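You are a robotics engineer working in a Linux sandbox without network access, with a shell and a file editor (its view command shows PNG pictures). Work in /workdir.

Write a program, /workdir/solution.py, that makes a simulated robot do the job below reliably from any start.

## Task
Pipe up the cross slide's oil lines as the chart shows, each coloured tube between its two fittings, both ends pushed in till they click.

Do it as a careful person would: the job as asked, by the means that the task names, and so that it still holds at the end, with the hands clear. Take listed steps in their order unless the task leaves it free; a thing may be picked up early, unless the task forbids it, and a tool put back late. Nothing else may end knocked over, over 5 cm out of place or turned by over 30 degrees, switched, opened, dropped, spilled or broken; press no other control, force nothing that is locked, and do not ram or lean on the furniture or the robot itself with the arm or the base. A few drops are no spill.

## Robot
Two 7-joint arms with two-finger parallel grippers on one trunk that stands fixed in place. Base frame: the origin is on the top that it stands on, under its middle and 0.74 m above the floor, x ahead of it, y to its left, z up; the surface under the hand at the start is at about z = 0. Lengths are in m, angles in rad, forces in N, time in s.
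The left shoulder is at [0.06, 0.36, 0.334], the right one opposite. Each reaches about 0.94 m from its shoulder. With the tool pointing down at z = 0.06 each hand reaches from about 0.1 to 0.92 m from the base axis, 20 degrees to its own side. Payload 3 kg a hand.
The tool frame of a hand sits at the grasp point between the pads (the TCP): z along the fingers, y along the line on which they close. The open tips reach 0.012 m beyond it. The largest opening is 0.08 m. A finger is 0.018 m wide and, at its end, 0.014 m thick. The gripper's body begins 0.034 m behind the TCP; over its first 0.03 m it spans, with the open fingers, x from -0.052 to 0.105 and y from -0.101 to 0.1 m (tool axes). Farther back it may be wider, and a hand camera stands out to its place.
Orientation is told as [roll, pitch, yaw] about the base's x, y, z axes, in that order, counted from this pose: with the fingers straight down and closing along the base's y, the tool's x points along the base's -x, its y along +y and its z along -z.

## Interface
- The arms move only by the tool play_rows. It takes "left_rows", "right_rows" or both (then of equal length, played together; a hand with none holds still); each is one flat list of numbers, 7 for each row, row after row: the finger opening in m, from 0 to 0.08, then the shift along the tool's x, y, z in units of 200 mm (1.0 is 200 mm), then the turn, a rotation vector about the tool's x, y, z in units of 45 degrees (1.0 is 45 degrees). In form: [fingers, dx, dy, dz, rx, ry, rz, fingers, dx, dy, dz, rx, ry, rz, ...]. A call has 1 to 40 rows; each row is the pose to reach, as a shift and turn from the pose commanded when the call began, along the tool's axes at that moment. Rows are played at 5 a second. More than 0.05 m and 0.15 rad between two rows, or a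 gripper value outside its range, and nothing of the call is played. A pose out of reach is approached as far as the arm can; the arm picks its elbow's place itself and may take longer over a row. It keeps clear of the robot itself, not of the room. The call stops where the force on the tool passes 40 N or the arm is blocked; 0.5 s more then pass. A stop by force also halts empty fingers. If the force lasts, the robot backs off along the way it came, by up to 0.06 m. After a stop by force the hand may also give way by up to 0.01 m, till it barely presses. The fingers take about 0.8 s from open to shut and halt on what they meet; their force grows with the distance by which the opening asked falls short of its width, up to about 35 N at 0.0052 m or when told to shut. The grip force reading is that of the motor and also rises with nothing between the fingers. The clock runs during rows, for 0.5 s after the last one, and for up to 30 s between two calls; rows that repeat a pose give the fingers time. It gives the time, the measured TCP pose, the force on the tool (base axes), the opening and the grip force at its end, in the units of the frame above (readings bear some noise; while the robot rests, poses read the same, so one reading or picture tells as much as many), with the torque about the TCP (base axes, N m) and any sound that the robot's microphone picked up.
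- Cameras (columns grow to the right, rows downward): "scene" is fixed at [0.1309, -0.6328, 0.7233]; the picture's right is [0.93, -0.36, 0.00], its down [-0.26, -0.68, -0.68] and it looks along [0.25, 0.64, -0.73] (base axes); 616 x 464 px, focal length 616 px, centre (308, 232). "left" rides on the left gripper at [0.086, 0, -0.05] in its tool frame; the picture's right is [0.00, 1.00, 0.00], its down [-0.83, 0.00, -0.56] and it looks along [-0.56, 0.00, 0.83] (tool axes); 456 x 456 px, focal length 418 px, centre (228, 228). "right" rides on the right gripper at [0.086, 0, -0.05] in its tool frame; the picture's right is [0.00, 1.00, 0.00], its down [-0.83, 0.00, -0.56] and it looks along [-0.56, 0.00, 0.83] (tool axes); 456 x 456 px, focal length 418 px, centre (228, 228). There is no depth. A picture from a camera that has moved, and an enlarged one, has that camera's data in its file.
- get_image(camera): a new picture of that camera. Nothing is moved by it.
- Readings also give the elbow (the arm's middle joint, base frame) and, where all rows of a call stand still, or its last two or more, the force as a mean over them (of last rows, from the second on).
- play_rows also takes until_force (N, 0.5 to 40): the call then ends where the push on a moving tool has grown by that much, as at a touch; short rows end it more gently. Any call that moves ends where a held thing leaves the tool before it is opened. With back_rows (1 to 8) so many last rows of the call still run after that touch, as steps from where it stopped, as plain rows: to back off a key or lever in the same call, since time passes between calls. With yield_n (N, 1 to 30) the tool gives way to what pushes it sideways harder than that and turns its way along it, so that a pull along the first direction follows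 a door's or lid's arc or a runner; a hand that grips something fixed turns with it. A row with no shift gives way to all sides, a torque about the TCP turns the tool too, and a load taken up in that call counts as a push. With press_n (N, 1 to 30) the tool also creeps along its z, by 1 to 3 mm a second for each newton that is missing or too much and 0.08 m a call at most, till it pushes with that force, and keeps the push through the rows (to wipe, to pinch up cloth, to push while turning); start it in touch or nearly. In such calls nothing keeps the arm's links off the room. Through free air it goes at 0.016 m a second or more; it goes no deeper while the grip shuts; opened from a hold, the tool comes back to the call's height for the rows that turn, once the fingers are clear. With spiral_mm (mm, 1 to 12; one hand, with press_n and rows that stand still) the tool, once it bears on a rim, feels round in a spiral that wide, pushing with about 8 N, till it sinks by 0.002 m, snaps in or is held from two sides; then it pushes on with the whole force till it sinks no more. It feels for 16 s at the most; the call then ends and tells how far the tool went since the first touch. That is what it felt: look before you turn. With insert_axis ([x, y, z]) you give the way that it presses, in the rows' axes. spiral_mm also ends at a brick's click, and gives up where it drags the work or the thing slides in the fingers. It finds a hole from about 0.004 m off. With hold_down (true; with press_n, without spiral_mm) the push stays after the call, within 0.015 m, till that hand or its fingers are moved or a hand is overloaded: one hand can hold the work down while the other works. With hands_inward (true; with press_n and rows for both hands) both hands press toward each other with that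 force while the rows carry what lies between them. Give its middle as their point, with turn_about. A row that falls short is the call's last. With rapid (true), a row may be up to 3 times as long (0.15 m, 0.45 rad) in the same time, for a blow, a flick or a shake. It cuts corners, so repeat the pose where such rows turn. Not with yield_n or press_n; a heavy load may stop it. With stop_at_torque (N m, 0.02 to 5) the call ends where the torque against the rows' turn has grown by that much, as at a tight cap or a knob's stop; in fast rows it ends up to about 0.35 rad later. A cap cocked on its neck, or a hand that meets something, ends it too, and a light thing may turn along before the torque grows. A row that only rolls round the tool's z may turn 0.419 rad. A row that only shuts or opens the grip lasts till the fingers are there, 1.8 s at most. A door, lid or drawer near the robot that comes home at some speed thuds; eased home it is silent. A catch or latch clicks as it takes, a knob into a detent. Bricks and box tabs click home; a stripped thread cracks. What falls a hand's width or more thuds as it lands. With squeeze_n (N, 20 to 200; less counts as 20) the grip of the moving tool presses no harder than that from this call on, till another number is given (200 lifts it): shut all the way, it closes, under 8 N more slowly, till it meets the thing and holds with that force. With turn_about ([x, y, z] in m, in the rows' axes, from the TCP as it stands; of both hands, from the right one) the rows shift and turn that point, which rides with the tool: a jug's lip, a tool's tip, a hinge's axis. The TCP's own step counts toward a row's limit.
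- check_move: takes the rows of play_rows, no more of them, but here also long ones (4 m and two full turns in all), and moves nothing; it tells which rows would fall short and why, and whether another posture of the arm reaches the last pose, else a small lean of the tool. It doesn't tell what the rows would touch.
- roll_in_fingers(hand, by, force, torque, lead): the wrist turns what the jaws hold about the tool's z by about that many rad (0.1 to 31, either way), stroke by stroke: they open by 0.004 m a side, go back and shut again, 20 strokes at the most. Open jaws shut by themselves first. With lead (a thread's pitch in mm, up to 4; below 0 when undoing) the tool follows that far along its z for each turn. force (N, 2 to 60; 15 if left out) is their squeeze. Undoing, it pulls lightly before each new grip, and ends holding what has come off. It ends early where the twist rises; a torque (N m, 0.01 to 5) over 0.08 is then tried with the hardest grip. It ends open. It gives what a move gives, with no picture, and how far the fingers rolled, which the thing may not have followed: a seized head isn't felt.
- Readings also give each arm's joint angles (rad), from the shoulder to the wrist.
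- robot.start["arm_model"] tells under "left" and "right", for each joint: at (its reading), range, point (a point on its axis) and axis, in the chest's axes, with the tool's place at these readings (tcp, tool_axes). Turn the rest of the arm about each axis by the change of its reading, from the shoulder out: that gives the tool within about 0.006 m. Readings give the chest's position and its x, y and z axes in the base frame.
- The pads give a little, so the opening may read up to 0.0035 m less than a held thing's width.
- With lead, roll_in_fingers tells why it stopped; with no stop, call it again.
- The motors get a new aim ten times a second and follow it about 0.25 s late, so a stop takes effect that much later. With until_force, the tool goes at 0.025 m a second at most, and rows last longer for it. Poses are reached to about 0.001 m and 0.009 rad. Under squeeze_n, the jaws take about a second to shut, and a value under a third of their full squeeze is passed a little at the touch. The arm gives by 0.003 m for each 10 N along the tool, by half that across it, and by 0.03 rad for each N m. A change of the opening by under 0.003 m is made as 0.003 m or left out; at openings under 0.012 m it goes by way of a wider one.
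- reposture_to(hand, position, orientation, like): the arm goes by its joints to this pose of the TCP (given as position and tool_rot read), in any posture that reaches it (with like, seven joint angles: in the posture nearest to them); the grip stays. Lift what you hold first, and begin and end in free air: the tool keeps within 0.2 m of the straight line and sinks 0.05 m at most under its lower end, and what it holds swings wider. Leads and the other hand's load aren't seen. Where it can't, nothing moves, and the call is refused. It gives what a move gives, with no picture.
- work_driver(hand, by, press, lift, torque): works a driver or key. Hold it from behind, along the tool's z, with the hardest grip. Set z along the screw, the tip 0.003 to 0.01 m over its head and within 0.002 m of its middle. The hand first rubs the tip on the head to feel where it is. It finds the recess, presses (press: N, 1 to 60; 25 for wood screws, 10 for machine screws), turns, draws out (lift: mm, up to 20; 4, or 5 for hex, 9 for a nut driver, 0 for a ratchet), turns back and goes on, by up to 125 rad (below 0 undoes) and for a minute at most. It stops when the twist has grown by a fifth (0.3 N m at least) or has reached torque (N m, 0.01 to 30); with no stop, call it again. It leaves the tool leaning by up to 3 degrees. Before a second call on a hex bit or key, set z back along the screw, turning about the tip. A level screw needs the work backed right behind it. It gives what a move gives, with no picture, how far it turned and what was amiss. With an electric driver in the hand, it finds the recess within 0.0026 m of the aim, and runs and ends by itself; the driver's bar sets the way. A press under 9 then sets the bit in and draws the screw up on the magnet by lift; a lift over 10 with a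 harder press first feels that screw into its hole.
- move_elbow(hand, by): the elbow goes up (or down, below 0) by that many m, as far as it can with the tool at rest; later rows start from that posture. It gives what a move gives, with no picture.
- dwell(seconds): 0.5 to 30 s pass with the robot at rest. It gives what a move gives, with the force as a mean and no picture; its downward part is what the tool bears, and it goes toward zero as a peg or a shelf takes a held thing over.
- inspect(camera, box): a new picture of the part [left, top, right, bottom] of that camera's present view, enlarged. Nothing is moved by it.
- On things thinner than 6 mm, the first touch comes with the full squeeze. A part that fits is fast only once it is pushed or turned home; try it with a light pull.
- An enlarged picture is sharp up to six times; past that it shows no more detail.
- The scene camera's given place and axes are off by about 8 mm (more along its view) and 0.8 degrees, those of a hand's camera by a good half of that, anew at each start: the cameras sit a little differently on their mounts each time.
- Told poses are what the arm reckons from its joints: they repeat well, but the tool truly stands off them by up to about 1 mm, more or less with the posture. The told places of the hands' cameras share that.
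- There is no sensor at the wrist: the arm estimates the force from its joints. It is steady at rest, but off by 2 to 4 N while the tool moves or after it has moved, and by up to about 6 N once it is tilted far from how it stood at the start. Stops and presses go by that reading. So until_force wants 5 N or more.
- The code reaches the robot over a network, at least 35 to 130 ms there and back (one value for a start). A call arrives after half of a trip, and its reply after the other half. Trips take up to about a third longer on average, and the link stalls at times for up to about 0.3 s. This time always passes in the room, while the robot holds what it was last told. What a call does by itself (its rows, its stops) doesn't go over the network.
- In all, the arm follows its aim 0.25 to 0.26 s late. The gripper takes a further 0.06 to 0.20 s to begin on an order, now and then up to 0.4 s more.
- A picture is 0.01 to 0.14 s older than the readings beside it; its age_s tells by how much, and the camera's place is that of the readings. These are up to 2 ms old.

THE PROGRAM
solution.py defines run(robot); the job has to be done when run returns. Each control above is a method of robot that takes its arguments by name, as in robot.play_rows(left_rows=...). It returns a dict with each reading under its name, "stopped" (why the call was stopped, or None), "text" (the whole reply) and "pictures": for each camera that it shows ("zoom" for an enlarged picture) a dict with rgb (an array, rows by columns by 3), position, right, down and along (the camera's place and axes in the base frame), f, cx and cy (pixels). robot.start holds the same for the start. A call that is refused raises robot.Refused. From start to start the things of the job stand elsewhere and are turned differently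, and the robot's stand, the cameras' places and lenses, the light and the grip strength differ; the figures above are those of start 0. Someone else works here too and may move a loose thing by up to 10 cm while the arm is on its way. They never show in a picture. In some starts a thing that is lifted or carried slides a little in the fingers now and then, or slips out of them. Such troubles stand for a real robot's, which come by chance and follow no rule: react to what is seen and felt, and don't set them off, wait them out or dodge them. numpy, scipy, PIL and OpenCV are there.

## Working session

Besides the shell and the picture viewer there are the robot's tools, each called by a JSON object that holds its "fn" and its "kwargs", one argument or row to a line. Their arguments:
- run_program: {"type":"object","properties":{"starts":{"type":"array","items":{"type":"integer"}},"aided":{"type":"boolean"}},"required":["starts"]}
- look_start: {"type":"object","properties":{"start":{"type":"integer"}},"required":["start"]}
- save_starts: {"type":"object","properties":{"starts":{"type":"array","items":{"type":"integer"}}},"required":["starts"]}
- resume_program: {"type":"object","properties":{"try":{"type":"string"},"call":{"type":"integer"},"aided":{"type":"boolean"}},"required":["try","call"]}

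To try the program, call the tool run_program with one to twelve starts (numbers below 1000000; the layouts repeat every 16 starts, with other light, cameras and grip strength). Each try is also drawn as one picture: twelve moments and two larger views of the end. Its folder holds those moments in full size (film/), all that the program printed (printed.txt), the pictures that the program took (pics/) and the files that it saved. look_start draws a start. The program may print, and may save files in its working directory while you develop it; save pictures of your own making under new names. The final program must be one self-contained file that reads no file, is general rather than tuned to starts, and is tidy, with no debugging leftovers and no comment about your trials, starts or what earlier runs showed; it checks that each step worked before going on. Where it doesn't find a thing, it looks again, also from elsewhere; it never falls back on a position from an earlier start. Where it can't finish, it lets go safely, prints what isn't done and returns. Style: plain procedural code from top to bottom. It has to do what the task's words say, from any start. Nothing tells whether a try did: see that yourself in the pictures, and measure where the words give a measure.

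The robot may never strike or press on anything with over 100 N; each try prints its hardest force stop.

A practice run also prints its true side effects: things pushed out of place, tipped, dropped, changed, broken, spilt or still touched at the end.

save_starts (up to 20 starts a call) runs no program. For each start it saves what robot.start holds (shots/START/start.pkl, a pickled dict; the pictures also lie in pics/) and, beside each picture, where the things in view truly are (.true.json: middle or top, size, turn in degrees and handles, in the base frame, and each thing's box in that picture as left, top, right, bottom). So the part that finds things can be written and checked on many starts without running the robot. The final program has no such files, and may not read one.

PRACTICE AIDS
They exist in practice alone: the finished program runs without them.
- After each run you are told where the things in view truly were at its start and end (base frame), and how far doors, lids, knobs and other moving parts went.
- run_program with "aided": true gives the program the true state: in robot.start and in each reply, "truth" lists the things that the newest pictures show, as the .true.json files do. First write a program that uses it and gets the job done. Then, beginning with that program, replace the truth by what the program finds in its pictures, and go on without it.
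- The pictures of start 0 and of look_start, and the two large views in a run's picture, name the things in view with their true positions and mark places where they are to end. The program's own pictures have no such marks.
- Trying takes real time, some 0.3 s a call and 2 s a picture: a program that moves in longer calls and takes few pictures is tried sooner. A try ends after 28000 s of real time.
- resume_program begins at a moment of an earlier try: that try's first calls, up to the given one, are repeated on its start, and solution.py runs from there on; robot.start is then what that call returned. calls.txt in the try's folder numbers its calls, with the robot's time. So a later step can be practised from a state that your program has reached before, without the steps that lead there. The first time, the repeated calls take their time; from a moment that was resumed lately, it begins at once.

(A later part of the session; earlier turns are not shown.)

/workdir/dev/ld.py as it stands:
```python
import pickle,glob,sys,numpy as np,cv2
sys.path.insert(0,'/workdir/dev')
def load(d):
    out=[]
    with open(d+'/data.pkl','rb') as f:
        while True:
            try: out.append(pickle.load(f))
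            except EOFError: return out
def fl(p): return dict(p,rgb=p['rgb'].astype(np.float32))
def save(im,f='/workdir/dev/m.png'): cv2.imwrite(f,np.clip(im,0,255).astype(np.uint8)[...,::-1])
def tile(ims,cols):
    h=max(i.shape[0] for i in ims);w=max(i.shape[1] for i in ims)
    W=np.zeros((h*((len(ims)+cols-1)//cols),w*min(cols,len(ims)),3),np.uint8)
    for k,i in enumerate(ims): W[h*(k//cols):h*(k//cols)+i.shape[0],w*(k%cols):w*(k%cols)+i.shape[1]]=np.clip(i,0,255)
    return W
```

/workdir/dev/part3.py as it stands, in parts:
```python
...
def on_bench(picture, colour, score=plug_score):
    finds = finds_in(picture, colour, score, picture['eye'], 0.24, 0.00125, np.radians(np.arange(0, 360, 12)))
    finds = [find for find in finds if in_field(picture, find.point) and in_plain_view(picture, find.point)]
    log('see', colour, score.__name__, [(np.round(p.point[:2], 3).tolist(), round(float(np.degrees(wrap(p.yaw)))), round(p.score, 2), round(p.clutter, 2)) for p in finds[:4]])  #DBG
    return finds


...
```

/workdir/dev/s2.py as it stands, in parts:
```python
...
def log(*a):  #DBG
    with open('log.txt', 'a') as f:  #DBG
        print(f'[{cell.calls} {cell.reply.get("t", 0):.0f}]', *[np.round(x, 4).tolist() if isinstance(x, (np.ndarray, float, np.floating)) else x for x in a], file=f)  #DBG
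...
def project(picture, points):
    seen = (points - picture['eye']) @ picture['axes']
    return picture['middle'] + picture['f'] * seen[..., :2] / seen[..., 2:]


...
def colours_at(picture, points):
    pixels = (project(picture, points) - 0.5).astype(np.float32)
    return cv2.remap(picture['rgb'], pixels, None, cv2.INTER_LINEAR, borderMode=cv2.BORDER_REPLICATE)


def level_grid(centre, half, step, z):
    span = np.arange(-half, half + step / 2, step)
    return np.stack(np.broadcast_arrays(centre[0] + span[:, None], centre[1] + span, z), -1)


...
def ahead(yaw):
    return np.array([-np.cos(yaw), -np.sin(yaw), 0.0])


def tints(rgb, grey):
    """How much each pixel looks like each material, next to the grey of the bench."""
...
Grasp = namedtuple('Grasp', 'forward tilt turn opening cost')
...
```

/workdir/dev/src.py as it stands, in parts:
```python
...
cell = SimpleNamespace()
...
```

```bash
cd /workdir/dev; awk -F'[][ ]' '$2>=395 && $2<=482' ../runs/030_start57/log.txt | cut -c1-250
```

```text
[396 858] right to [0.2398, -0.0064, 0.4843, 1.5708, -0.8203] miss [0, 0, -1, 5, -2, 1] q [0.24, -1.03, 0.48, 2.63, 1.19, 1.18, -1.29] F [-0.9, -1.4, 1.4] w 0.0119  
[397 862] left to [0.2581, 0.0721, 0.5405, 0.0, -0.3491] miss [3, -2, 0, 7, 8, 5] q [-0.45, -1.58, 0.48, 2.64, 1.43, 1.66, 0.22] F [-0.7, -0.5, 0.6] w 0.0403  
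[398 865] left to [0.2316, 0.0158, 0.4933, 0.0, -0.3491] miss [1, 0, 0, -1, -3, -5] q [-0.01, -1.49, 0.68, 2.73, 1.42, 1.2, 0.37] F [-0.8, 0.4, -0.4] w 0.0403  
[400 866] left fingers 0.0 0.0132 27.8 [-0.8, -2.7, 1.7]
[401 868] right fingers 0.026 0.0257 0.0 [0.1, -0.9, 1.8]
[402 869] right to [0.2398, -0.0867, 0.5155, 1.5708, -0.8203] miss [0, 0, 0, 0, 0, 4] q [0.22, -1.16, 0.25, 2.65, 1.01, 1.38, -1.29] F [-0.6, 0.0, 1.3] w 0.0257  
[403 874] right to [0.4, -0.58, 0.38, 0.0, 0.5985] miss [2, 1, 1, -1, -5, -2] q [-0.77, -0.13, 0.32, 2.06, -0.22, 1.74, -0.44] F [0.9, -0.3, 0.6] w 0.0799  
[403 874] spot [0.4546, 0.4231] -108 [0.125, 0.143, 0.003, 0.051, 0.25, 0.0, 0.025]
[404 880] left to [0.506, 0.4682, 0.336, -0.35, -0.3491] miss [-2, 1, 0, 4, 0, 2] q [-0.48, -0.41, 0.19, 2.56, 0.42, 0.74, -0.92] F [0.1, -1.3, -0.4] w 0.0112  
[405 880] scene hang [] [0.5038, 0.4687, 0.3362, -0.3463]
[406 885] left to [0.3913, 0.1763, 0.1607, -0.35, -0.3491] miss [-1, 0, 0, -3, 0, 0] q [-0.07, -0.23, 0.82, 2.95, 0.77, 0.04, -0.36] F [-0.3, -1.5, -1.4] w 0.0112  
[407 885] scene laid [] [0.3907, 0.1766, 0.1611, -0.353]
[408 886] left to [0.3913, 0.1763, 0.1707, -0.35, -0.3491] miss [1, 0, 0, -2, 0, 2] q [-0.07, -0.28, 0.81, 2.94, 0.76, 0.09, -0.35] F [-0.4, -2.5, -1.9] w 0.0112  
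[409 888] left to [0.3703, 0.1879, 0.0777, -0.35, -0.3491] miss [-1, -1, 0, 6, 0, 0] q [0.53, 0.18, 0.1, 3.0, 0.3, -0.4, -0.01] F [-1.1, -0.3, -0.5] w 0.0112  
[411 890] left to [0.3703, 0.1879, 0.0667, -0.35, -0.3491] miss [0, 0, 5, 7, 2, 0] q [0.52, 0.22, 0.1, 2.99, 0.28, -0.42, -0.01] F [-1.8, -0.8, 0.0] w 0.0112 stopped in row 6 (left hand): the force on the tool changed by as much as was asked; the c 
[412 894] PRESS OUT 0.9 ['the left : [-0.0001, -0.0004, -0.0071]', 'heard: snap'] [-0.6, 0.2, 2.2] 0.0112
[413 895] left fingers 0.026 0.0261 0.0 [-0.3, -0.9, -0.4]
[414 896] left to [0.3697, 0.1882, 0.0828, -0.3496, -0.375] miss [-1, 0, 0, -1, 0, -2] q [0.5, 0.18, 0.11, 3.02, 0.26, -0.43, 0.0] F [0.0, -1.3, -2.3] w 0.0261  
[415 898] left fingers 0.07 0.07 0.0 [-0.1, -1.3, -1.9]
[416 902] left to [0.3697, 0.1882, 0.1428, -0.3496, -0.375] miss [1, 0, 0, -1, -2, -1] q [-1.21, 0.11, 2.06, 2.83, 1.63, -0.26, -1.19] F [-0.7, -1.1, -0.8] w 0.07  
[417 904] left to [0.3907, 0.1766, 0.2228, -0.3496, -0.375] miss [0, -1, 0, 0, 0, 0] q [-1.22, 0.32, 2.02, 2.54, 2.23, -0.57, -1.97] F [-1.5, -0.7, -1.7] w 0.07  
[418 904] scene seated [] [0.3904, 0.176, 0.2226, -0.3496]
[418 904] ===== red IN
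[419 905] left to [0.4621, 0.4231, 0.3602, 0.0, 0.5985] miss [-70, -244, -96, -346, -962, -7] q [-2.06, 0.18, 2.69, 2.4, 2.83, -0.57, -2.62] F [-1.3, -2.5, -1.7] w 0.0799  ['left hand out of reach, approached as far as the arm can: row 3 (row 3: join
[420 905] see red plug_score []
[421 907] left to [0.3229, 0.3853, 0.3602, 0.0, 0.5985] miss [67, -205, -95, -346, -959, -5] q [-2.15, 0.17, 2.78, 2.4, 2.86, -0.57, -2.66] F [-1.1, -3.2, -2.2] w 0.0799  ['left hand out of reach, approached as far as the arm can: row 1 (row 1: joint
[422 907] see red plug_score []
[423 908] left to [0.3229, 0.1853, 0.3602, 0.0, 0.5985] miss [67, -5, -95, -346, -960, -7] q [-2.15, 0.17, 2.77, 2.4, 2.86, -0.57, -2.66] F [-0.9, -3.1, -2.2] w 0.0799  ['left hand out of reach, approached as far as the arm can: row 1 (row 1: joint 5
[424 908] see red plug_score []
[425 910] left to [0.3229, -0.0147, 0.3602, 0.0, 0.5985] miss [67, 195, -95, -337, -960, -7] q [-2.15, 0.17, 2.78, 2.4, 2.86, -0.57, -2.65] F [-0.9, -3.1, -2.1] w 0.0799  ['left hand out of reach, approached as far as the arm can: row 1 (row 1: joint
[426 910] see red plug_score []
[427 912] left to [0.3913, 0.1763, 0.2007, -0.35, -0.3491] miss [-1, 2, 65, 4, -13, -7] q [-2.15, 0.17, 2.77, 2.4, 2.86, -0.57, -2.66] F [-0.7, -2.3, -2.0] w 0.0261  ['left hand out of reach, approached as far as the arm can: row 1 (row 1: joint 5, 6
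[428 913] left fingers 0.026 0.0261 0.0 [-0.8, -2.4, -2.0]
[429 914] left to [0.3905, 0.1785, 0.2853, -0.3465, -0.362] miss [0, 0, -18, 1, -8, 4] q [-2.15, 0.18, 2.78, 2.4, 2.84, -0.57, -2.64] F [-0.7, -2.2, -1.6] w 0.0261  ['left hand out of reach, approached as far as the arm can: row 2 (row 2: joint 5, 6 
[430 915] left fingers 0.07 0.0703 0.1 [-0.6, -2.3, -1.6]
[431 916] left to [0.3905, 0.1785, 0.3453, -0.3465, -0.362] miss [0, 0, -76, 1, -8, 4] q [-2.15, 0.18, 2.78, 2.4, 2.84, -0.58, -2.64] F [-1.0, -1.9, -1.6] w 0.0703  ['left hand out of reach, approached as far as the arm can: row 2 (row 2: joint 5, 6 
[432 917] left to [0.3905, 0.1785, 0.4253, -0.3465, -0.362] miss [0, 0, -154, 1, -18, -2] q [-2.15, 0.19, 2.78, 2.4, 2.83, -0.57, -2.62] F [-0.3, -1.9, -2.0] w 0.0703  ['left hand out of reach, approached as far as the arm can: row 1 (row 1: joint 5,
[432 917] ===== red IN
[433 918] left to [0.4621, 0.4231, 0.3602, 0.0, 0.5985] miss [-72, -244, -89, -345, -979, -8] q [-2.15, 0.19, 2.78, 2.4, 2.83, -0.57, -2.63] F [-0.5, -2.2, -1.6] w 0.0799  ['left hand out of reach, approached as far as the arm can: row 1 (row 1: join
[434 918] see red plug_score []
[435 920] left to [0.3229, 0.3853, 0.3602, 0.0, 0.5985] miss [67, -204, -89, -345, -979, -8] q [-2.15, 0.2, 2.78, 2.41, 2.83, -0.57, -2.63] F [-0.3, -2.4, -1.5] w 0.0799  ['left hand out of reach, approached as far as the arm can: row 1 (row 1: joint
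[436 920] see red plug_score []
[437 921] left to [0.3229, 0.1853, 0.3602, 0.0, 0.5985] miss [67, -4, -90, -346, -973, -11] q [-2.14, 0.19, 2.76, 2.4, 2.85, -0.57, -2.65] F [-0.3, -2.4, -0.9] w 0.0799  ['left hand out of reach, approached as far as the arm can: row 1 (row 1: joint 
[438 921] see red plug_score []
[439 923] left to [0.3229, -0.0147, 0.3602, 0.0, 0.5985] miss [66, 195, -91, -346, -971, -11] q [-2.14, 0.19, 2.77, 2.4, 2.84, -0.57, -2.64] F [-0.6, -2.0, -0.8] w 0.0799  ['left hand out of reach, approached as far as the arm can: row 1 (row 1: join
[440 923] see red plug_score []
[441 924] left to [0.37, 0.1835, 0.2007, 0.25, -0.3491] miss [17, -2, 69, -557, -25, -13] q [-2.22, 0.19, 2.85, 2.41, 2.85, -0.57, -2.6] F [0.0, -2.1, -1.2] w 0.0257  ['left hand out of reach, approached as far as the arm can: row 2 (row 2: joint 3, 
[442 926] left fingers 0.026 0.0257 0.0 [-0.1, -2.0, -1.2]
[443 926] left to [0.3871, 0.1815, 0.2895, -0.3071, -0.374] miss [0, 0, -18, 0, 0, 0] q [-2.22, 0.19, 2.85, 2.41, 2.85, -0.58, -2.6] F [-0.2, -2.0, -1.8] w 0.0257  ['left hand out of reach, approached as far as the arm can: row 2 (row 2: joint 3, 5, 
[444 928] left fingers 0.07 0.07 0.0 [-0.5, -2.1, -1.6]
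[445 929] left to [0.3871, 0.1815, 0.3495, -0.3071, -0.374] miss [0, 0, -76, -1, -1, -7] q [-2.22, 0.2, 2.84, 2.41, 2.86, -0.58, -2.61] F [-0.6, -2.4, -1.8] w 0.07  ['left hand out of reach, approached as far as the arm can: row 2 (row 2: joint 3, 5,
[446 930] left to [0.3871, 0.1815, 0.4295, -0.3071, -0.374] miss [0, 0, -155, -1, -10, -5] q [-2.22, 0.21, 2.85, 2.41, 2.84, -0.57, -2.59] F [-0.3, -2.0, -2.3] w 0.07  ['left hand out of reach, approached as far as the arm can: row 1 (row 1: joint 3,
[446 930] ===== red IN
[447 931] left to [0.4621, 0.4231, 0.3602, 0.0, 0.5985] miss [-74, -239, -87, -307, -986, -26] q [-2.22, 0.21, 2.83, 2.42, 2.85, -0.57, -2.61] F [-0.6, -2.1, -1.6] w 0.0799  ['left hand out of reach, approached as far as the arm can: row 1 (row 1: jo
[448 931] see red plug_score []
[449 933] left to [0.3229, 0.3853, 0.3602, 0.0, 0.5985] miss [65, -201, -86, -307, -986, -26] q [-2.21, 0.22, 2.83, 2.42, 2.85, -0.57, -2.61] F [-0.3, -2.3, -1.6] w 0.0799  ['left hand out of reach, approached as far as the arm can: row 1 (row 1: joi
[450 933] see red plug_score []
[451 934] left to [0.3229, 0.1853, 0.3602, 0.0, 0.5985] miss [64, 0, -87, -308, -980, -28] q [-2.21, 0.21, 2.82, 2.42, 2.86, -0.57, -2.62] F [-0.5, -2.4, -1.1] w 0.0799  ['left hand out of reach, approached as far as the arm can: row 1 (row 1: joint 
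[452 934] see red plug_score []
[453 936] left to [0.3229, -0.0147, 0.3602, 0.0, 0.5985] miss [65, 198, -87, -307, -978, -28] q [-2.2, 0.21, 2.82, 2.42, 2.86, -0.57, -2.62] F [-0.3, -2.0, -1.8] w 0.0799  ['left hand out of reach, approached as far as the arm can: row 1 (row 1: join
[454 936] see red plug_score []
[455 938] left to [0.3913, 0.1763, 0.2007, -0.35, -0.3491] miss [0, 1, 0, 5, 0, 5] q [-2.12, 0.04, 2.74, 2.45, 2.86, -0.41, -2.62] F [-0.7, -2.7, -2.7] w 0.0257  
[456 940] left to [0.3703, 0.1879, 0.1007, -0.35, -0.3491] miss [-1, -1, 0, -4, 0, 5] q [-1.98, -0.17, 2.65, 2.57, 2.77, -0.1, -2.44] F [-1.2, -1.5, 0.0] w 0.0257  
[457 944] left to [0.3703, 0.1879, 0.0607, -0.35, -0.3491] miss [0, 0, 0, -1, 1, -5] q [-1.72, -0.33, 2.49, 2.62, 2.47, 0.07, -1.98] F [-1.2, -0.8, -2.4] w 0.0257  
[458 945] REGRIP OUT 0.0116 16.6 [-1.0, -0.5, -2.5] None [0.0, -0.0, -0.0, -1.0, 1.0, -5.0]
[459 947] left fingers 0.0 0.0112 28.4 [-1.0, -0.7, -2.4]
[460 948] left to [0.3707, 0.1875, 0.0855, -0.3507, -0.348] miss [0, 0, 0, 0, 0, 0] q [-1.62, -0.24, 2.41, 2.65, 2.32, 0.01, -1.84] F [-0.2, -0.3, -2.6] w 0.0112  ['heard: pop']
[460 948] spot [0.3512, 0.434] -84 [0.028, 0.048, 0.005, 0.037, 0.25, 0.0, 0.006]
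[461 955] left to [0.3705, 0.1878, 0.45, -0.3507, -0.348] miss [-1, 0, -1, 0, 0, 0] q [-0.33, -1.11, 0.58, 2.58, 0.65, 1.27, -0.4] F [-0.6, -1.4, -2.8] w 0.0112  
[462 958] left to [0.3778, 0.4816, 0.336, -0.35, -0.3491] miss [0, 0, 0, 4, 2, 0] q [-0.56, -0.83, 0.09, 2.85, 0.41, 0.92, -1.05] F [-2.0, -0.7, -1.3] w 0.0112  
[463 958] scene hang [] [0.3777, 0.4812, 0.3355, -0.346]
[464 963] left to [0.3913, 0.1763, 0.1607, -0.35, -0.3491] miss [0, 0, 1, -3, -4, 0] q [-0.08, -0.23, 0.83, 2.94, 0.79, 0.04, -0.38] F [-2.0, -0.8, -0.3] w 0.0112  
[465 963] scene laid [] [0.3911, 0.1763, 0.162, -0.353]
[466 964] left to [0.3913, 0.1763, 0.1707, -0.35, -0.3491] miss [0, 0, 0, -3, -4, 0] q [-0.07, -0.28, 0.82, 2.94, 0.8, 0.09, -0.38] F [-1.9, -1.4, -1.4] w 0.0112  
[467 967] left to [0.3703, 0.1879, 0.0777, -0.35, -0.3491] miss [-1, -1, -1, 3, 9, 0] q [0.41, 0.19, 0.24, 2.99, 0.38, -0.39, -0.09] F [-0.9, -0.9, -1.8] w 0.0112  
[469 969] left to [0.3703, 0.1879, 0.0667, -0.35, -0.3491] miss [0, 0, 2, 3, -4, -7] q [0.38, 0.24, 0.25, 2.99, 0.33, -0.45, -0.07] F [-2.0, -4.5, 1.9] w 0.0112  
[470 977] PRESS OUT -2.0 ['the left : [0.0002, 0.0006, -0.0028]'] [-0.2, 0.4, 3.8] 0.0112
[472 978] left to [0.3701, 0.1883, 0.0767, -0.3374, -0.3611] miss [0, 0, 0, 0, 0, 0] q [0.35, 0.21, 0.26, 3.0, 0.31, -0.43, -0.04] F [-1.8, 0.2, -1.1] w 0.0112  
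[473 983] left to [0.3703, 0.1879, 0.0767, -0.35, -0.3491] miss [0, 0, 0, 4, -4, 2] q [0.26, 0.21, 0.4, 2.98, 0.47, -0.42, -0.17] F [-2.1, -0.1, -2.2] w 0.0112  
[475 985] left to [0.3703, 0.1879, 0.0667, -0.35, -0.3491] miss [0, 0, 2, -5, 3, -2] q [0.25, 0.26, 0.4, 2.97, 0.44, -0.44, -0.17] F [-1.6, -0.7, 0.6] w 0.0112 stopped in row 7 (left hand): the force on the tool changed by as much as was asked; the c
[476 989] PRESS OUT -2.5 ['the left : [-0.0002, -0.0004, -0.0067]', 'heard: snap'] [0.1, -0.4, -0.2] 0.0112
[477 990] left fingers 0.026 0.0261 0.0 [-0.7, 0.2, 0.1]
[478 992] left to [0.3704, 0.1875, 0.0805, -0.3532, -0.36] miss [-1, 1, -1, 0, 0, 0] q [0.27, 0.2, 0.4, 2.99, 0.47, -0.42, -0.17] F [-1.7, -0.7, -0.1] w 0.0261  
[479 993] left fingers 0.07 0.0703 0.2 [-1.6, -0.7, -0.1]
[480 996] left to [0.3704, 0.1875, 0.1405, -0.3532, -0.36] miss [0, -1, 0, 0, 0, 0] q [0.21, -0.15, 0.53, 3.03, 0.63, -0.11, -0.25] F [-2.1, -0.6, -1.9] w 0.0703  
[481 998] left to [0.3879, 0.1778, 0.2205, -0.3532, -0.36] miss [0, 0, 1, 0, 0, 0] q [0.07, -0.51, 0.63, 2.96, 0.6, 0.31, -0.22] F [-1.9, -2.4, -1.1] w 0.0703  
[482 998] scene seated [] [0.3883, 0.1777, 0.2211, -0.3532]
[482 998] ===== red IN
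```

```bash
cd /workdir/dev; cat > t25.py <<'E'
# collect pick attempts with their look picture and outcome
import re,sys,glob,pickle
from ld import *
out=[]
for d in sorted(glob.glob('../runs/028_*')+glob.glob('../runs/030_*')):
    L=load(d); looks={e['call']:e for e in L if e['tag']=='look'}; studies={e['call']:e for e in L if e['tag']=='study'}
    rig=[e for e in L if e['tag']=='rig'][0]['rig']
    lines=open(d+'/log.txt').read().split('\n')
    for i,l in enumerate(lines):
        if '] grasp ' not in l: continue
        call=int(l[1:].split()[0])
        m=re.search(r'grasp (\w+) (\[[^\]]*\]) (\[[^\]]*\])',l); g=eval(m[2]);p=eval(m[3])
        a=dict(run=d[-11:],call=call,hand=m[1],grasp=g,pose=p,look=looks[call],high=0,w=None,study=None,rig=rig,lifted=None)
        for k in lines[i+1:]:
            if '=====' in k or '] spot' in k or not k: break
            c=int(k[1:].split()[0])
            if '] study' in k: a['study']=studies[c]
            if ' miss ' in k and a['w'] is None:
                e=eval(re.search(r' miss (\[[^\]]*\])',k)[1]); q=eval(re.search(r' to (\[[^\]]*\])',k)[1])
                if q[2]<0.02: a['high']=e[2]
            elif ' miss ' in k and a['lifted'] is None: a['lifted']=float(re.search(r' w ([\d.]+)',k)[1])
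            if ' fingers 0.0 ' in k and a['w'] is None: a['w']=float(k.split()[5])
        out.append(a)
pickle.dump(out,open('/tmp/att.pkl','wb')); print(len(out))
E
python t25.py; cat > t26.py <<'E'
from ld import *
import s2 as S
from scipy import ndimage
A=pickle.load(open('/tmp/att.pkl','rb'))
rows=[];ims=[]
for a in A:
    if not a['study'] or not a['study']['plugs']: continue
    f=a['study']['plug']; pic=fl(a['look']['pic']); g=S.Grasp(*a['grasp']); step=0.00125
    grid=S.level_grid(f.point,0.085,step,S.AXIS_HEIGHT)
    big=S.level_grid(pic['eye'],0.24,0.005,S.AXIS_HEIGHT); px=S.project(pic,big); sh=((px>0)&(px<456)).all(-1)
    grey=np.median(S.colours_at(pic,big)[sh],0)
    rgb=S.colours_at(pic,grid); maps=S.tints(rgb,grey)
    things=np.max([maps[n] for n in S.COLOURS if n!='black']+[maps['brass'],(maps['black']-0.7)],0)>0.3
    al,si=(grid-f.point)@S.ahead(f.yaw),(grid-f.point)@S.ahead(f.yaw+np.pi/2)
    own=(np.abs(si)<0.009)&(np.abs(al-0.002)<0.024)
    thick=ndimage.binary_opening(things&~own,np.ones((5,5)))
    thin=things&~own&~((al<0)&(np.abs(si)<0.009)&ndimage.binary_dilation(maps[f.colour]>0.3,iterations=1))
    off=grid-f.point-g.forward*S.ahead(f.yaw); y=f.yaw+g.turn
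    u,v=np.abs(off@S.ahead(y)),np.abs(off@S.ahead(y+np.pi/2))
    zone=(u<0.010)&(v<g.opening/2+0.014); foot=zone&(v>g.opening/2)
    there=(maps[f.colour]>0.4)[(u<0.005)&(v<0.005)].mean()
    r=((thick&foot).sum()*1.56,(thin&foot).sum()*1.56,(thin&zone&~foot).sum()*1.56,there)
    bad=a['high']>5 or not a['w'] or (g.forward>0 and not 0.010<(a['lifted'] or 0)<0.0145)
    if bad or a['high']>2 or r[0]>0 or r[1]>30 or r[2]>30 or g.forward<-0.02:
        print(a['run'],a['call'],f.colour,g.forward,'high',a['high'],'w',a['w'],a['lifted'],'BAD' if bad else '   ',np.round(r,2),round(f.clutter,2))
        if bad:
            im=rgb.copy(); im[foot]=im[foot]*0.6+[0,0,100]; ims.append(cv2.resize(im,None,fx=2,fy=2))
    rows.append(r)
print(len(rows)); save(tile(ims,7))
E
python t26.py
```

```text
464
028_start32 36 yellow -0.002 high 1 w 0.0126 0.0126     [ 0.   96.72 65.52  1.  ] 0.33
028_start32 90 yellow 0.012 high 3 w 0.0108 0.0108     [12.48 74.88 21.84  0.48] 0.32
028_start32 188 orange -0.002 high 0 w None None BAD [ 0.    0.   28.08  1.  ] 0.18
028_start32 195 orange -0.002 high 0 w None None BAD [ 0.    0.   48.36  1.  ] 0.36
028_start32 201 orange -0.002 high 0 w None None BAD [ 0.    0.   45.24  1.  ] 0.16
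028_start32 207 orange -0.002 high 0 w None None BAD [ 0.    0.   51.48  1.  ] 0.35
028_start32 214 orange -0.002 high 0 w None None BAD [ 0.    0.   51.48  1.  ] 0.3
028_start32 220 orange -0.002 high 0 w None None BAD [ 0.    0.   43.68  0.98] 0.17
028_start32 227 orange -0.036 high 0 w 0.0023 0.0023     [0.   0.   4.68 0.66] 0.18
028_start32 281 orange 0.012 high 3 w 0.0121 0.0121     [  0.   127.92  40.56   0.48] 0.21
028_start33 71 black 0.012 high 0 w 0.0126 0.0126     [ 0.   12.48 62.4   0.79] 0.62
028_start35 98 red 0.012 high 10 w None None BAD [246.48 246.48  81.12   0.58] 0.69
028_start35 109 red -0.002 high 10 w None None BAD [ 70.2  106.08  51.48   1.  ] 0.39
028_start35 120 red -0.036 high 12 w None None BAD [104.52 117.     0.     0.63] 0.4
028_start35 132 red -0.036 high 1 w 0.0023 0.0023     [0.   0.   0.   0.49] 0.26
028_start36 36 black 0.012 high 5 w 0.0 0.0261 BAD [3.12 4.68 0.   0.58] 0.37
028_start36 81 black 0.012 high 1 w 0.0113 0.0113     [ 0.   68.64 18.72  0.77] 0.26
028_start36 329 red 0.012 high 3 w 0.0125 0.0125     [ 0.   70.2  17.16  0.55] 0.3
028_start36 393 orange -0.002 high 0 w None None BAD [ 0.    0.   20.28  1.  ] 0.19
028_start36 402 orange -0.002 high 0 w None None BAD [ 0.    0.   14.04  1.  ] 0.23
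028_start36 408 orange -0.036 high 0 w 0.0027 0.0027     [0.   0.   3.12 0.66] 0.43
028_start38 165 yellow 0.012 high 11 w None None BAD [202.8  213.72  71.76   0.61] 0.51
028_start38 182 yellow -0.055 high 4 w 0.0 0.026 BAD [124.8  124.8    4.68   0.  ] 0.49
028_start38 230 yellow 0.012 high 11 w None None BAD [107.64 166.92  21.84   0.87] 0.35
028_start38 241 yellow -0.036 high 2 w 0.0026 0.0026     [4.68 3.12 0.   0.56] 0.34
028_start38 533 white 0.01 high 0 w 0.0123 0.0123     [ 0.    0.   45.24  0.83] 0.27
028_start39 36 black 0.012 high 3 w 0.0124 0.0124     [ 0.   56.16  1.56  0.61] 0.24
028_start40 68 yellow 0.012 high 3 w 0.0126 0.0126     [ 0.   73.32  9.36  0.55] 0.14
028_start40 193 red -0.036 high 0 w 0.003 0.003     [0.   0.   1.56 0.62] 0.44
028_start40 242 orange -0.002 high 0 w None None BAD [ 0.    0.   51.48  1.  ] 0.23
028_start40 249 orange -0.002 high 0 w None None BAD [ 0.   0.  31.2  1. ] 0.26
028_start40 255 orange -0.036 high 1 w 0.0024 0.0024     [ 0.    0.   12.48  0.62] 0.43
028_start40 406 white 0.012 high -1 w 0.0126 0.0126     [ 0.    1.56 32.76  0.67] 0.36
028_start41 57 orange 0.012 high 1 w 0.011 0.011     [53.04 53.04 10.92  0.6 ] 0.33
028_start41 90 orange 0.012 high 3 w 0.0122 0.0122     [ 0.   43.68 54.6   0.58] 0.17
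028_start41 158 black -0.002 high 1 w 0.0126 0.0124     [ 0.   95.16 81.12  0.3 ] 0.26
028_start44 178 orange 0.01 high 9 w None None BAD [29.64 29.64 23.4   0.89] 0.4
028_start44 189 orange 0.01 high 2 w 0.0123 0.0123     [ 70.2  107.64  62.4    0.88] 0.55
028_start44 352 white -0.002 high 1 w 0.0123 0.0123     [ 0.    0.   45.24  1.  ] 0.18
028_start45 180 orange -0.002 high 1 w 0.0125 0.0125     [ 0.    0.   37.44  1.  ] 0.26
028_start45 233 orange 0.012 high 2 w 0.0125 0.0125     [ 0.   56.16 20.28  0.66] 0.41
028_start47 148 orange 0.012 high 2 w 0.0112 0.0112     [ 0.    3.12 49.92  0.57] 0.45
028_start47 369 green 0.01 high 11 w None None BAD [152.88 188.76  34.32   0.65] 0.54
028_start47 380 green 0.01 high 11 w None None BAD [134.16 160.68   0.     0.65] 0.39
028_start47 391 green -0.036 high 1 w 0.0025 0.0025     [0.   0.   0.   0.45] 0.4
028_start47 478 white 0.012 high 1 w 0.0124 0.0124     [ 0.    0.   34.32  0.66] 0.11
030_start48 36 yellow -0.002 high 2 w 0.0126 0.0126     [  1.56 101.4   93.6    1.  ] 0.37
030_start48 90 yellow 0.012 high 11 w None None BAD [241.8  338.52  92.04   0.57] 0.58
030_start48 101 yellow -0.036 high 5 w 0.0 0.0259 BAD [ 0.   40.56  1.56  0.  ] 0.59
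030_start48 114 yellow -0.036 high 4 w 0.0 0.0259 BAD [ 0.   18.72 10.92  0.  ] 0.6
030_start48 127 yellow -0.036 high 5 w 0.0002 0.0262     [ 0.   48.36 46.8   0.  ] 0.61
030_start48 209 yellow 0.01 high 11 w None None BAD [71.76 78.    1.56  0.8 ] 0.49
030_start48 220 yellow -0.036 high 13 w None None BAD [199.68 312.   109.2    0.  ] 0.33
030_start48 233 yellow -0.055 high 4 w 0.0 0.0259 BAD [ 0.   21.84 20.28  0.  ] 0.27
030_start48 246 yellow -0.055 high 5 w 0.0029 0.0027     [ 68.64 117.    70.2    0.  ] 0.37
030_start48 323 black -0.036 high 5 w 0.0 0.0259 BAD [37.44 43.68  0.    1.  ] 0.75
030_start48 335 black -0.036 high 5 w 0.0 0.0259 BAD [157.56 154.44   6.24   0.84] 0.83
030_start48 349 black -0.036 high 5 w 0.0 0.0259 BAD [9.0480e+01 1.0608e+02 0.0000e+00 9.0000e-02] 0.92
030_start48 362 black -0.036 high 5 w 0.0 0.0259 BAD [1.8252e+02 1.7940e+02 0.0000e+00 3.0000e-02] 0.82
030_start48 427 black -0.036 high 5 w 0.0 0.0259 BAD [63.96 68.64  0.    0.74] 0.83
030_start48 439 black -0.036 high 4 w 0.0 0.0259 BAD [76.44 76.44  0.    0.  ] 0.86
030_start48 452 black -0.036 high 5 w 0.0 0.0259 BAD [1.8720e+02 1.9188e+02 0.0000e+00 9.0000e-02] 0.93
030_start48 465 black -0.036 high 5 w 0.0 0.0259 BAD [1.8876e+02 1.8564e+02 0.0000e+00 2.0000e-02] 0.84
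030_start48 501 orange -0.036 high 0 w 0.0019 0.0019     [ 0.    0.   12.48  0.61] 0.17
030_start48 674 green 0.012 high 11 w None None BAD [12.48 40.56  7.8   0.44] 0.4
030_start48 691 green 0.012 high 11 w None None BAD [54.6  74.88  3.12  0.46] 0.38
030_start48 702 green -0.036 high 1 w 0.0032 0.0032     [0.   0.   1.56 0.7 ] 0.29
030_start48 720 green 0.012 high 11 w None None BAD [48.36 53.04 17.16  0.48] 0.44
030_start48 731 green 0.012 high 0 w 0.0125 0.0125     [ 3.12  9.36 34.32  0.52] 0.64
030_start48 765 green -0.002 high 10 w None None BAD [ 9.36  9.36 21.84  1.  ] 0.22
030_start48 780 green -0.036 high 0 w 0.0026 0.0026     [0.   0.   0.   0.49] 0.21
030_start48 946 black -0.036 high 6 w None None BAD [377.52 460.2  121.68   0.6 ] 1.02
030_start48 958 black -0.036 high 8 w None None BAD [2.3868e+02 3.2760e+02 2.0280e+02 2.3000e-01] 0.93
030_start48 970 black -0.036 high 1 w 0.0114 0.0114     [0.   0.   6.24 0.75] 0.82
030_start49 75 black 0.012 high 1 w 0.0126 0.0126     [ 0.    0.   39.    0.79] 0.69
030_start49 231 red 0.01 high 4 w 0.0122 0.0119     [48.36 48.36  0.    0.43] 0.32
030_start49 277 red -0.002 high 3 w 0.0115 0.0115     [ 56.16 127.92 127.92   1.  ] 0.46
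030_start51 99 red 0.012 high 11 w None None BAD [210.6  210.6   73.32   0.62] 0.39
030_start52 36 black 0.012 high 5 w None None BAD [9.36 9.36 0.   0.67] 0.42
030_start52 47 black 0.01 high 1 w 0.0123 0.0123     [ 0.    1.56 39.    0.84] 0.58
030_start52 109 yellow -0.002 high 0 w 0.0123 0.0123     [ 0.    0.   42.12  1.  ] 0.09
030_start52 287 red 0.012 high 2 w 0.0123 0.0123     [ 0.   74.88  9.36  0.59] 0.25
030_start52 351 orange -0.036 high 0 w 0.0024 0.0024     [0.   0.   7.8  0.66] 0.21
030_start52 404 orange 0.01 high 2 w 0.0042 0.0261 BAD [ 0.   93.6   4.68  0.81] 0.25
030_start52 421 orange 0.012 high 3 w 0.0123 0.0123     [ 0.   21.84 57.72  0.69] 0.25
030_start53 34 black 0.012 high 1 w 0.0126 0.0126     [ 0.    0.   63.96  0.62] 0.29
030_start53 180 red 0.012 high 11 w None None BAD [63.96 70.2  14.04  0.57] 0.42
030_start53 479 orange -0.002 high 1 w 0.0125 0.0125     [ 0.    0.   43.68  1.  ] 0.24
030_start55 189 black 0.012 high 3 w 0.0122 0.0122     [93.6  99.84 53.04  0.59] 0.36
030_start57 55 orange 0.012 high 11 w None None BAD [ 65.52 118.56  43.68   0.78] 0.28
030_start57 66 orange -0.002 high 0 w 0.0125 0.0125     [ 0.    0.   67.08  1.  ] 0.17
030_start57 85 orange -0.002 high 0 w 0.0116 0.0116     [ 0.    0.   42.12  1.  ] 0.42
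030_start57 139 orange 0.012 high 0 w 0.0116 0.0116     [ 6.24 10.92 35.88  0.52] 0.58
030_start57 215 black 0.012 high 2 w 0.0112 0.0112     [ 0.   81.12 14.04  0.31] 0.33
030_start57 307 yellow 0.01 high 0 w None None BAD [ 0.    0.   14.04  0.81] 0.15
030_start57 484 red 0.012 high 9 w None None BAD [23.4  34.32  0.    0.51] 0.38
030_start57 501 red -0.055 high 1 w 0.0026 0.0026     [0.   0.   0.   0.44] 0.37
030_start58 163 orange 0.012 high 3 w 0.0124 0.0124     [ 0.   99.84  0.    0.58] 0.33
030_start58 196 orange 0.012 high 3 w 0.0128 0.0128     [162.24 304.2  121.68   0.75] 0.44
030_start58 416 green 0.01 high 0 w 0.0128 0.0128     [ 0.   20.28 62.4   0.75] 0.51
030_start59 215 orange 0.012 high 2 w 0.0112 0.0112     [24.96 87.36  3.12  0.62] 0.35
030_start59 411 red -0.002 high 5 w None None BAD [109.2  179.4  134.16   1.  ] 0.9
030_start59 425 red -0.002 high 4 w 0.0127 0.0127     [12.48 74.88 70.2   1.  ] 0.58
030_start59 474 white -0.002 high 0 w 0.0125 0.0125     [ 0.    0.   59.28  1.  ] 0.26
030_start60 70 yellow 0.012 high 0 w 0.0123 0.0123     [ 0.    7.8  39.    0.44] 0.62
030_start60 134 black 0.012 high 3 w 0.0112 0.0112     [  0.   107.64  26.52   0.69] 0.19
030_start60 174 orange 0.01 high 3 w 0.0123 0.0123     [ 9.36 24.96 70.2   0.8 ] 0.5
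030_start60 207 orange 0.012 high 3 w 0.0124 0.0124     [ 0.   96.72 12.48  0.59] 0.25
030_start60 304 white -0.002 high 0 w 0.0125 0.0125     [ 0.    0.   49.92  1.  ] 0.2
030_start62 100 orange 0.01 high 0 w 0.0123 0.0123     [10.92 10.92 21.84  0.84] 0.49
030_start62 167 yellow 0.01 high 5 w 0.0 0.026 BAD [26.52 31.2  18.72  0.64] 0.29
030_start62 181 yellow 0.01 high 11 w None None BAD [193.44 198.12  10.92   0.61] 0.55
030_start62 192 yellow -0.002 high 11 w None None BAD [107.64 109.2   45.24   1.  ] 0.28
030_start62 203 yellow -0.036 high 1 w 0.0029 0.0029     [0.   0.   0.   0.68] 0.28
030_start62 372 red 0.012 high 0 w 0.0118 0.0118     [ 4.68  4.68 28.08  0.64] 0.46
030_start62 419 red -0.002 high 3 w 0.011 0.011     [ 0.   81.12 34.32  1.  ] 0.4
030_start63 180 orange 0.012 high 0 w 0.0118 0.0118     [ 0.    0.   34.32  0.63] 0.21
030_start63 213 orange 0.012 high 0 w 0.0116 0.0029 BAD [ 0.    4.68 63.96  0.62] 0.23
030_start63 393 red 0.012 high 0 w 0.0123 0.0123     [9.828e+01 9.984e+01 4.992e+01 3.000e-02] 0.46
030_start63 420 red 0.012 high 12 w None None BAD [112.32 115.44  40.56   0.59] 0.21
030_start63 431 red 0.012 high 0 w 0.0146 0.0256 BAD [0.   0.   3.12 0.53] 0.34
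030_start63 504 red 0.012 high 0 w 0.0152 0.0262 BAD [0.   0.   0.   0.58] 0.25
030_start63 549 red -0.002 high 0 w 0.0112 0.0112     [ 0.    9.36 39.    1.  ] 0.22
442
```

View /workdir/dev/m.png

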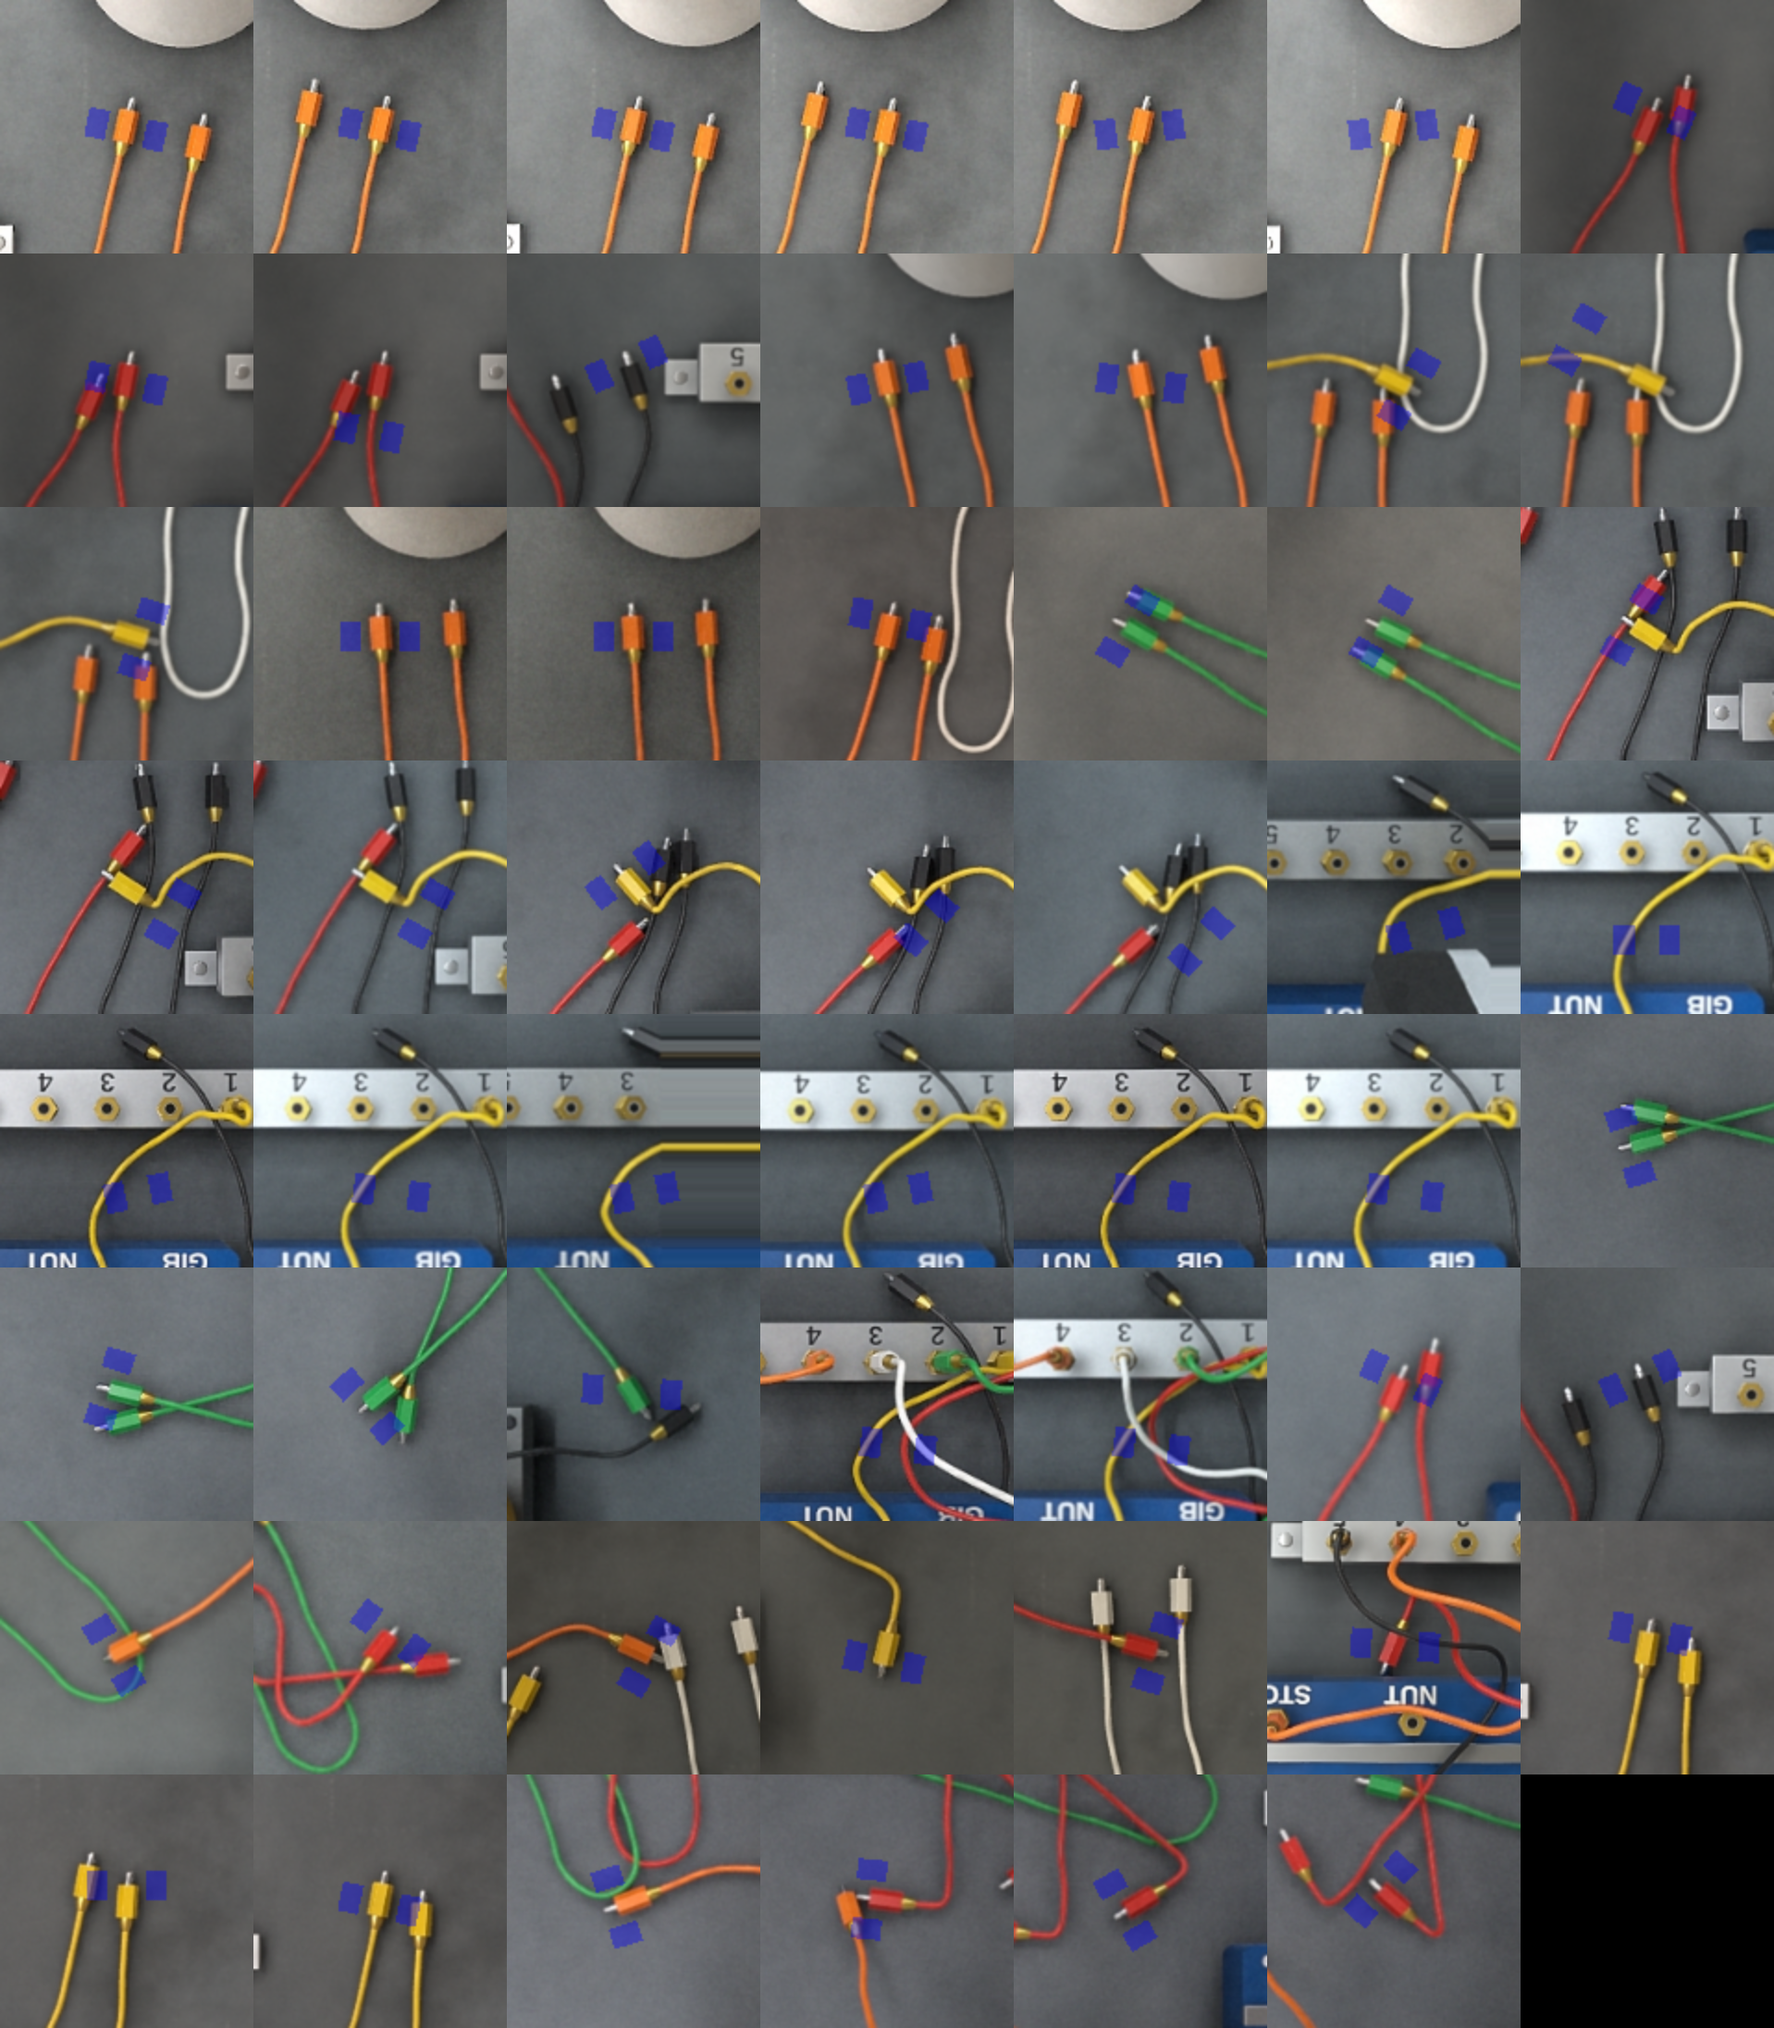

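```bash
cd /workdir/dev; cat ed.py; grep -n "def " src.py part2.py chart.py part3.py | awk -F'[:(]' '{printf "%s:%s ", $1, $3}' | sed 's/def //g'; echo; cat > t27.py <<'E'
from ld import *
import importlib,s2 as S
from types import SimpleNamespace
S.log=lambda *a:None
ims=[]
for d,calls in (('030_start48',(306,375,395,323)),('030_start53',(27,29,31)),('030_start62',(25,27)),('028_start41',(25,27,29,31))):
    L=load('../runs/'+d); S.cell.rig=[e for e in L if e['tag']=='rig'][0]['rig']; S.cell.seated={}
    looks=[e for e in L if e['tag']=='look']
    sel=[e for e in looks if e['call'] in calls] if d=='030_start48' else looks[:4]
    for e in sel:
        p=fl(e['pic']); im=e['pic']['rgb'].copy()
        for f in [f for f in S.on_bench(p,'black',S.tube_score) if f.score>0.5][:20]:
            c=S.project(p,f.point).astype(int); cv2.circle(im,tuple(c.tolist()),6,(255,0,255),1); cv2.putText(im,f'{f.score:.2f}',(c[0]+6,c[1]),0,0.4,(0,255,255))
        ims.append(im)
save(tile(ims,4))
E
python t27.py
```

```text
def sub(f,*pairs):
    s=open(f).read()
    for a,b in zip(pairs[::2],pairs[1::2]):
        if isinstance(a,tuple):
            i=s.index(a[0]);j=s.index(a[1],i+1) if a[1] else len(s);s=s[:i]+b+s[j:]
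        else:
            assert s.count(a)==1,(s.count(a),a);s=s.replace(a,b)
    open(f,'w').write(s)
src.py:log src.py:keep src.py:snap src.py:small src.py:axes_of src.py:pose_at src.py:raised src.py:wrap src.py:note src.py:rows_for src.py:path_through src.py:distance_to src.py:move src.py:set_fingers src.py:width src.py:shoulder src.py:wrist_middle src.py:wrist_yaw src.py:stretch src.py:from_other_arm src.py:reach_margin src.py:eased src.py:way_through src.py:travel src.py:reachable src.py:fly src.py:park src.py:view_pose src.py:remounted src.py:shoot src.py:project src.py:on_level src.py:colours_at src.py:level_grid src.py:ramp src.py:placed src.py:bores_in src.py:match_rig src.py:find_rig src.py:    misfit src.py:begin part2.py:solid_distance part2.py:in_rig_frame part2.py:clearance part2.py:hand_clearance part2.py:ahead part2.py:tints part2.py:contrast part2.py:plug_score part2.py:    stands_out part2.py:tube_score part2.py:finds_in part2.py:in_plain_view chart.py:bars_in chart.py:glyphs chart.py:likeness chart.py:lines_in chart.py:    patch chart.py:    bar_tints chart.py:    word_ink chart.py:read_chart part3.py:in_field part3.py:note_clutter part3.py:look_down part3.py:on_bench part3.py:survey part3.py:enlarged part3.py:hover part3.py:study part3.py:shifting_grasps part3.py:grasp_pose part3.py:low_margin part3.py:givers_for part3.py:grasp_cost part3.py:choose_grasp part3.py:holding part3.py:let_go part3.py:pick part3.py:laying_pose part3.py:hanging_pose part3.py:free_spot part3.py:    with_room_for_hands part3.py:length_on_rig part3.py:put_down part3.py:lay_out part3.py:    hanging part3.py:    twist_and_crossing part3.py:hand_over part3.py:    giving part3.py:    taking part3.py:fitting_top part3.py:anchor_of part3.py:lean_at part3.py:seating_pose part3.py:bear_down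 part3.py:press part3.py:release part3.py:sweep part3.py:push_in part3.py:regrip part3.py:insert part3.py:set_aside part3.py:refit part3.py:push_home part3.py:hexagon_edges part3.py:with_slopes part3.py:outline_fit part3.py:seat_state part3.py:check_seats part3.py:find_grasp part3.py:passing_place part3.py:fit_end part3.py:connect part3.py:pipe_up part3.py:stand_clear part3.py:run 
```

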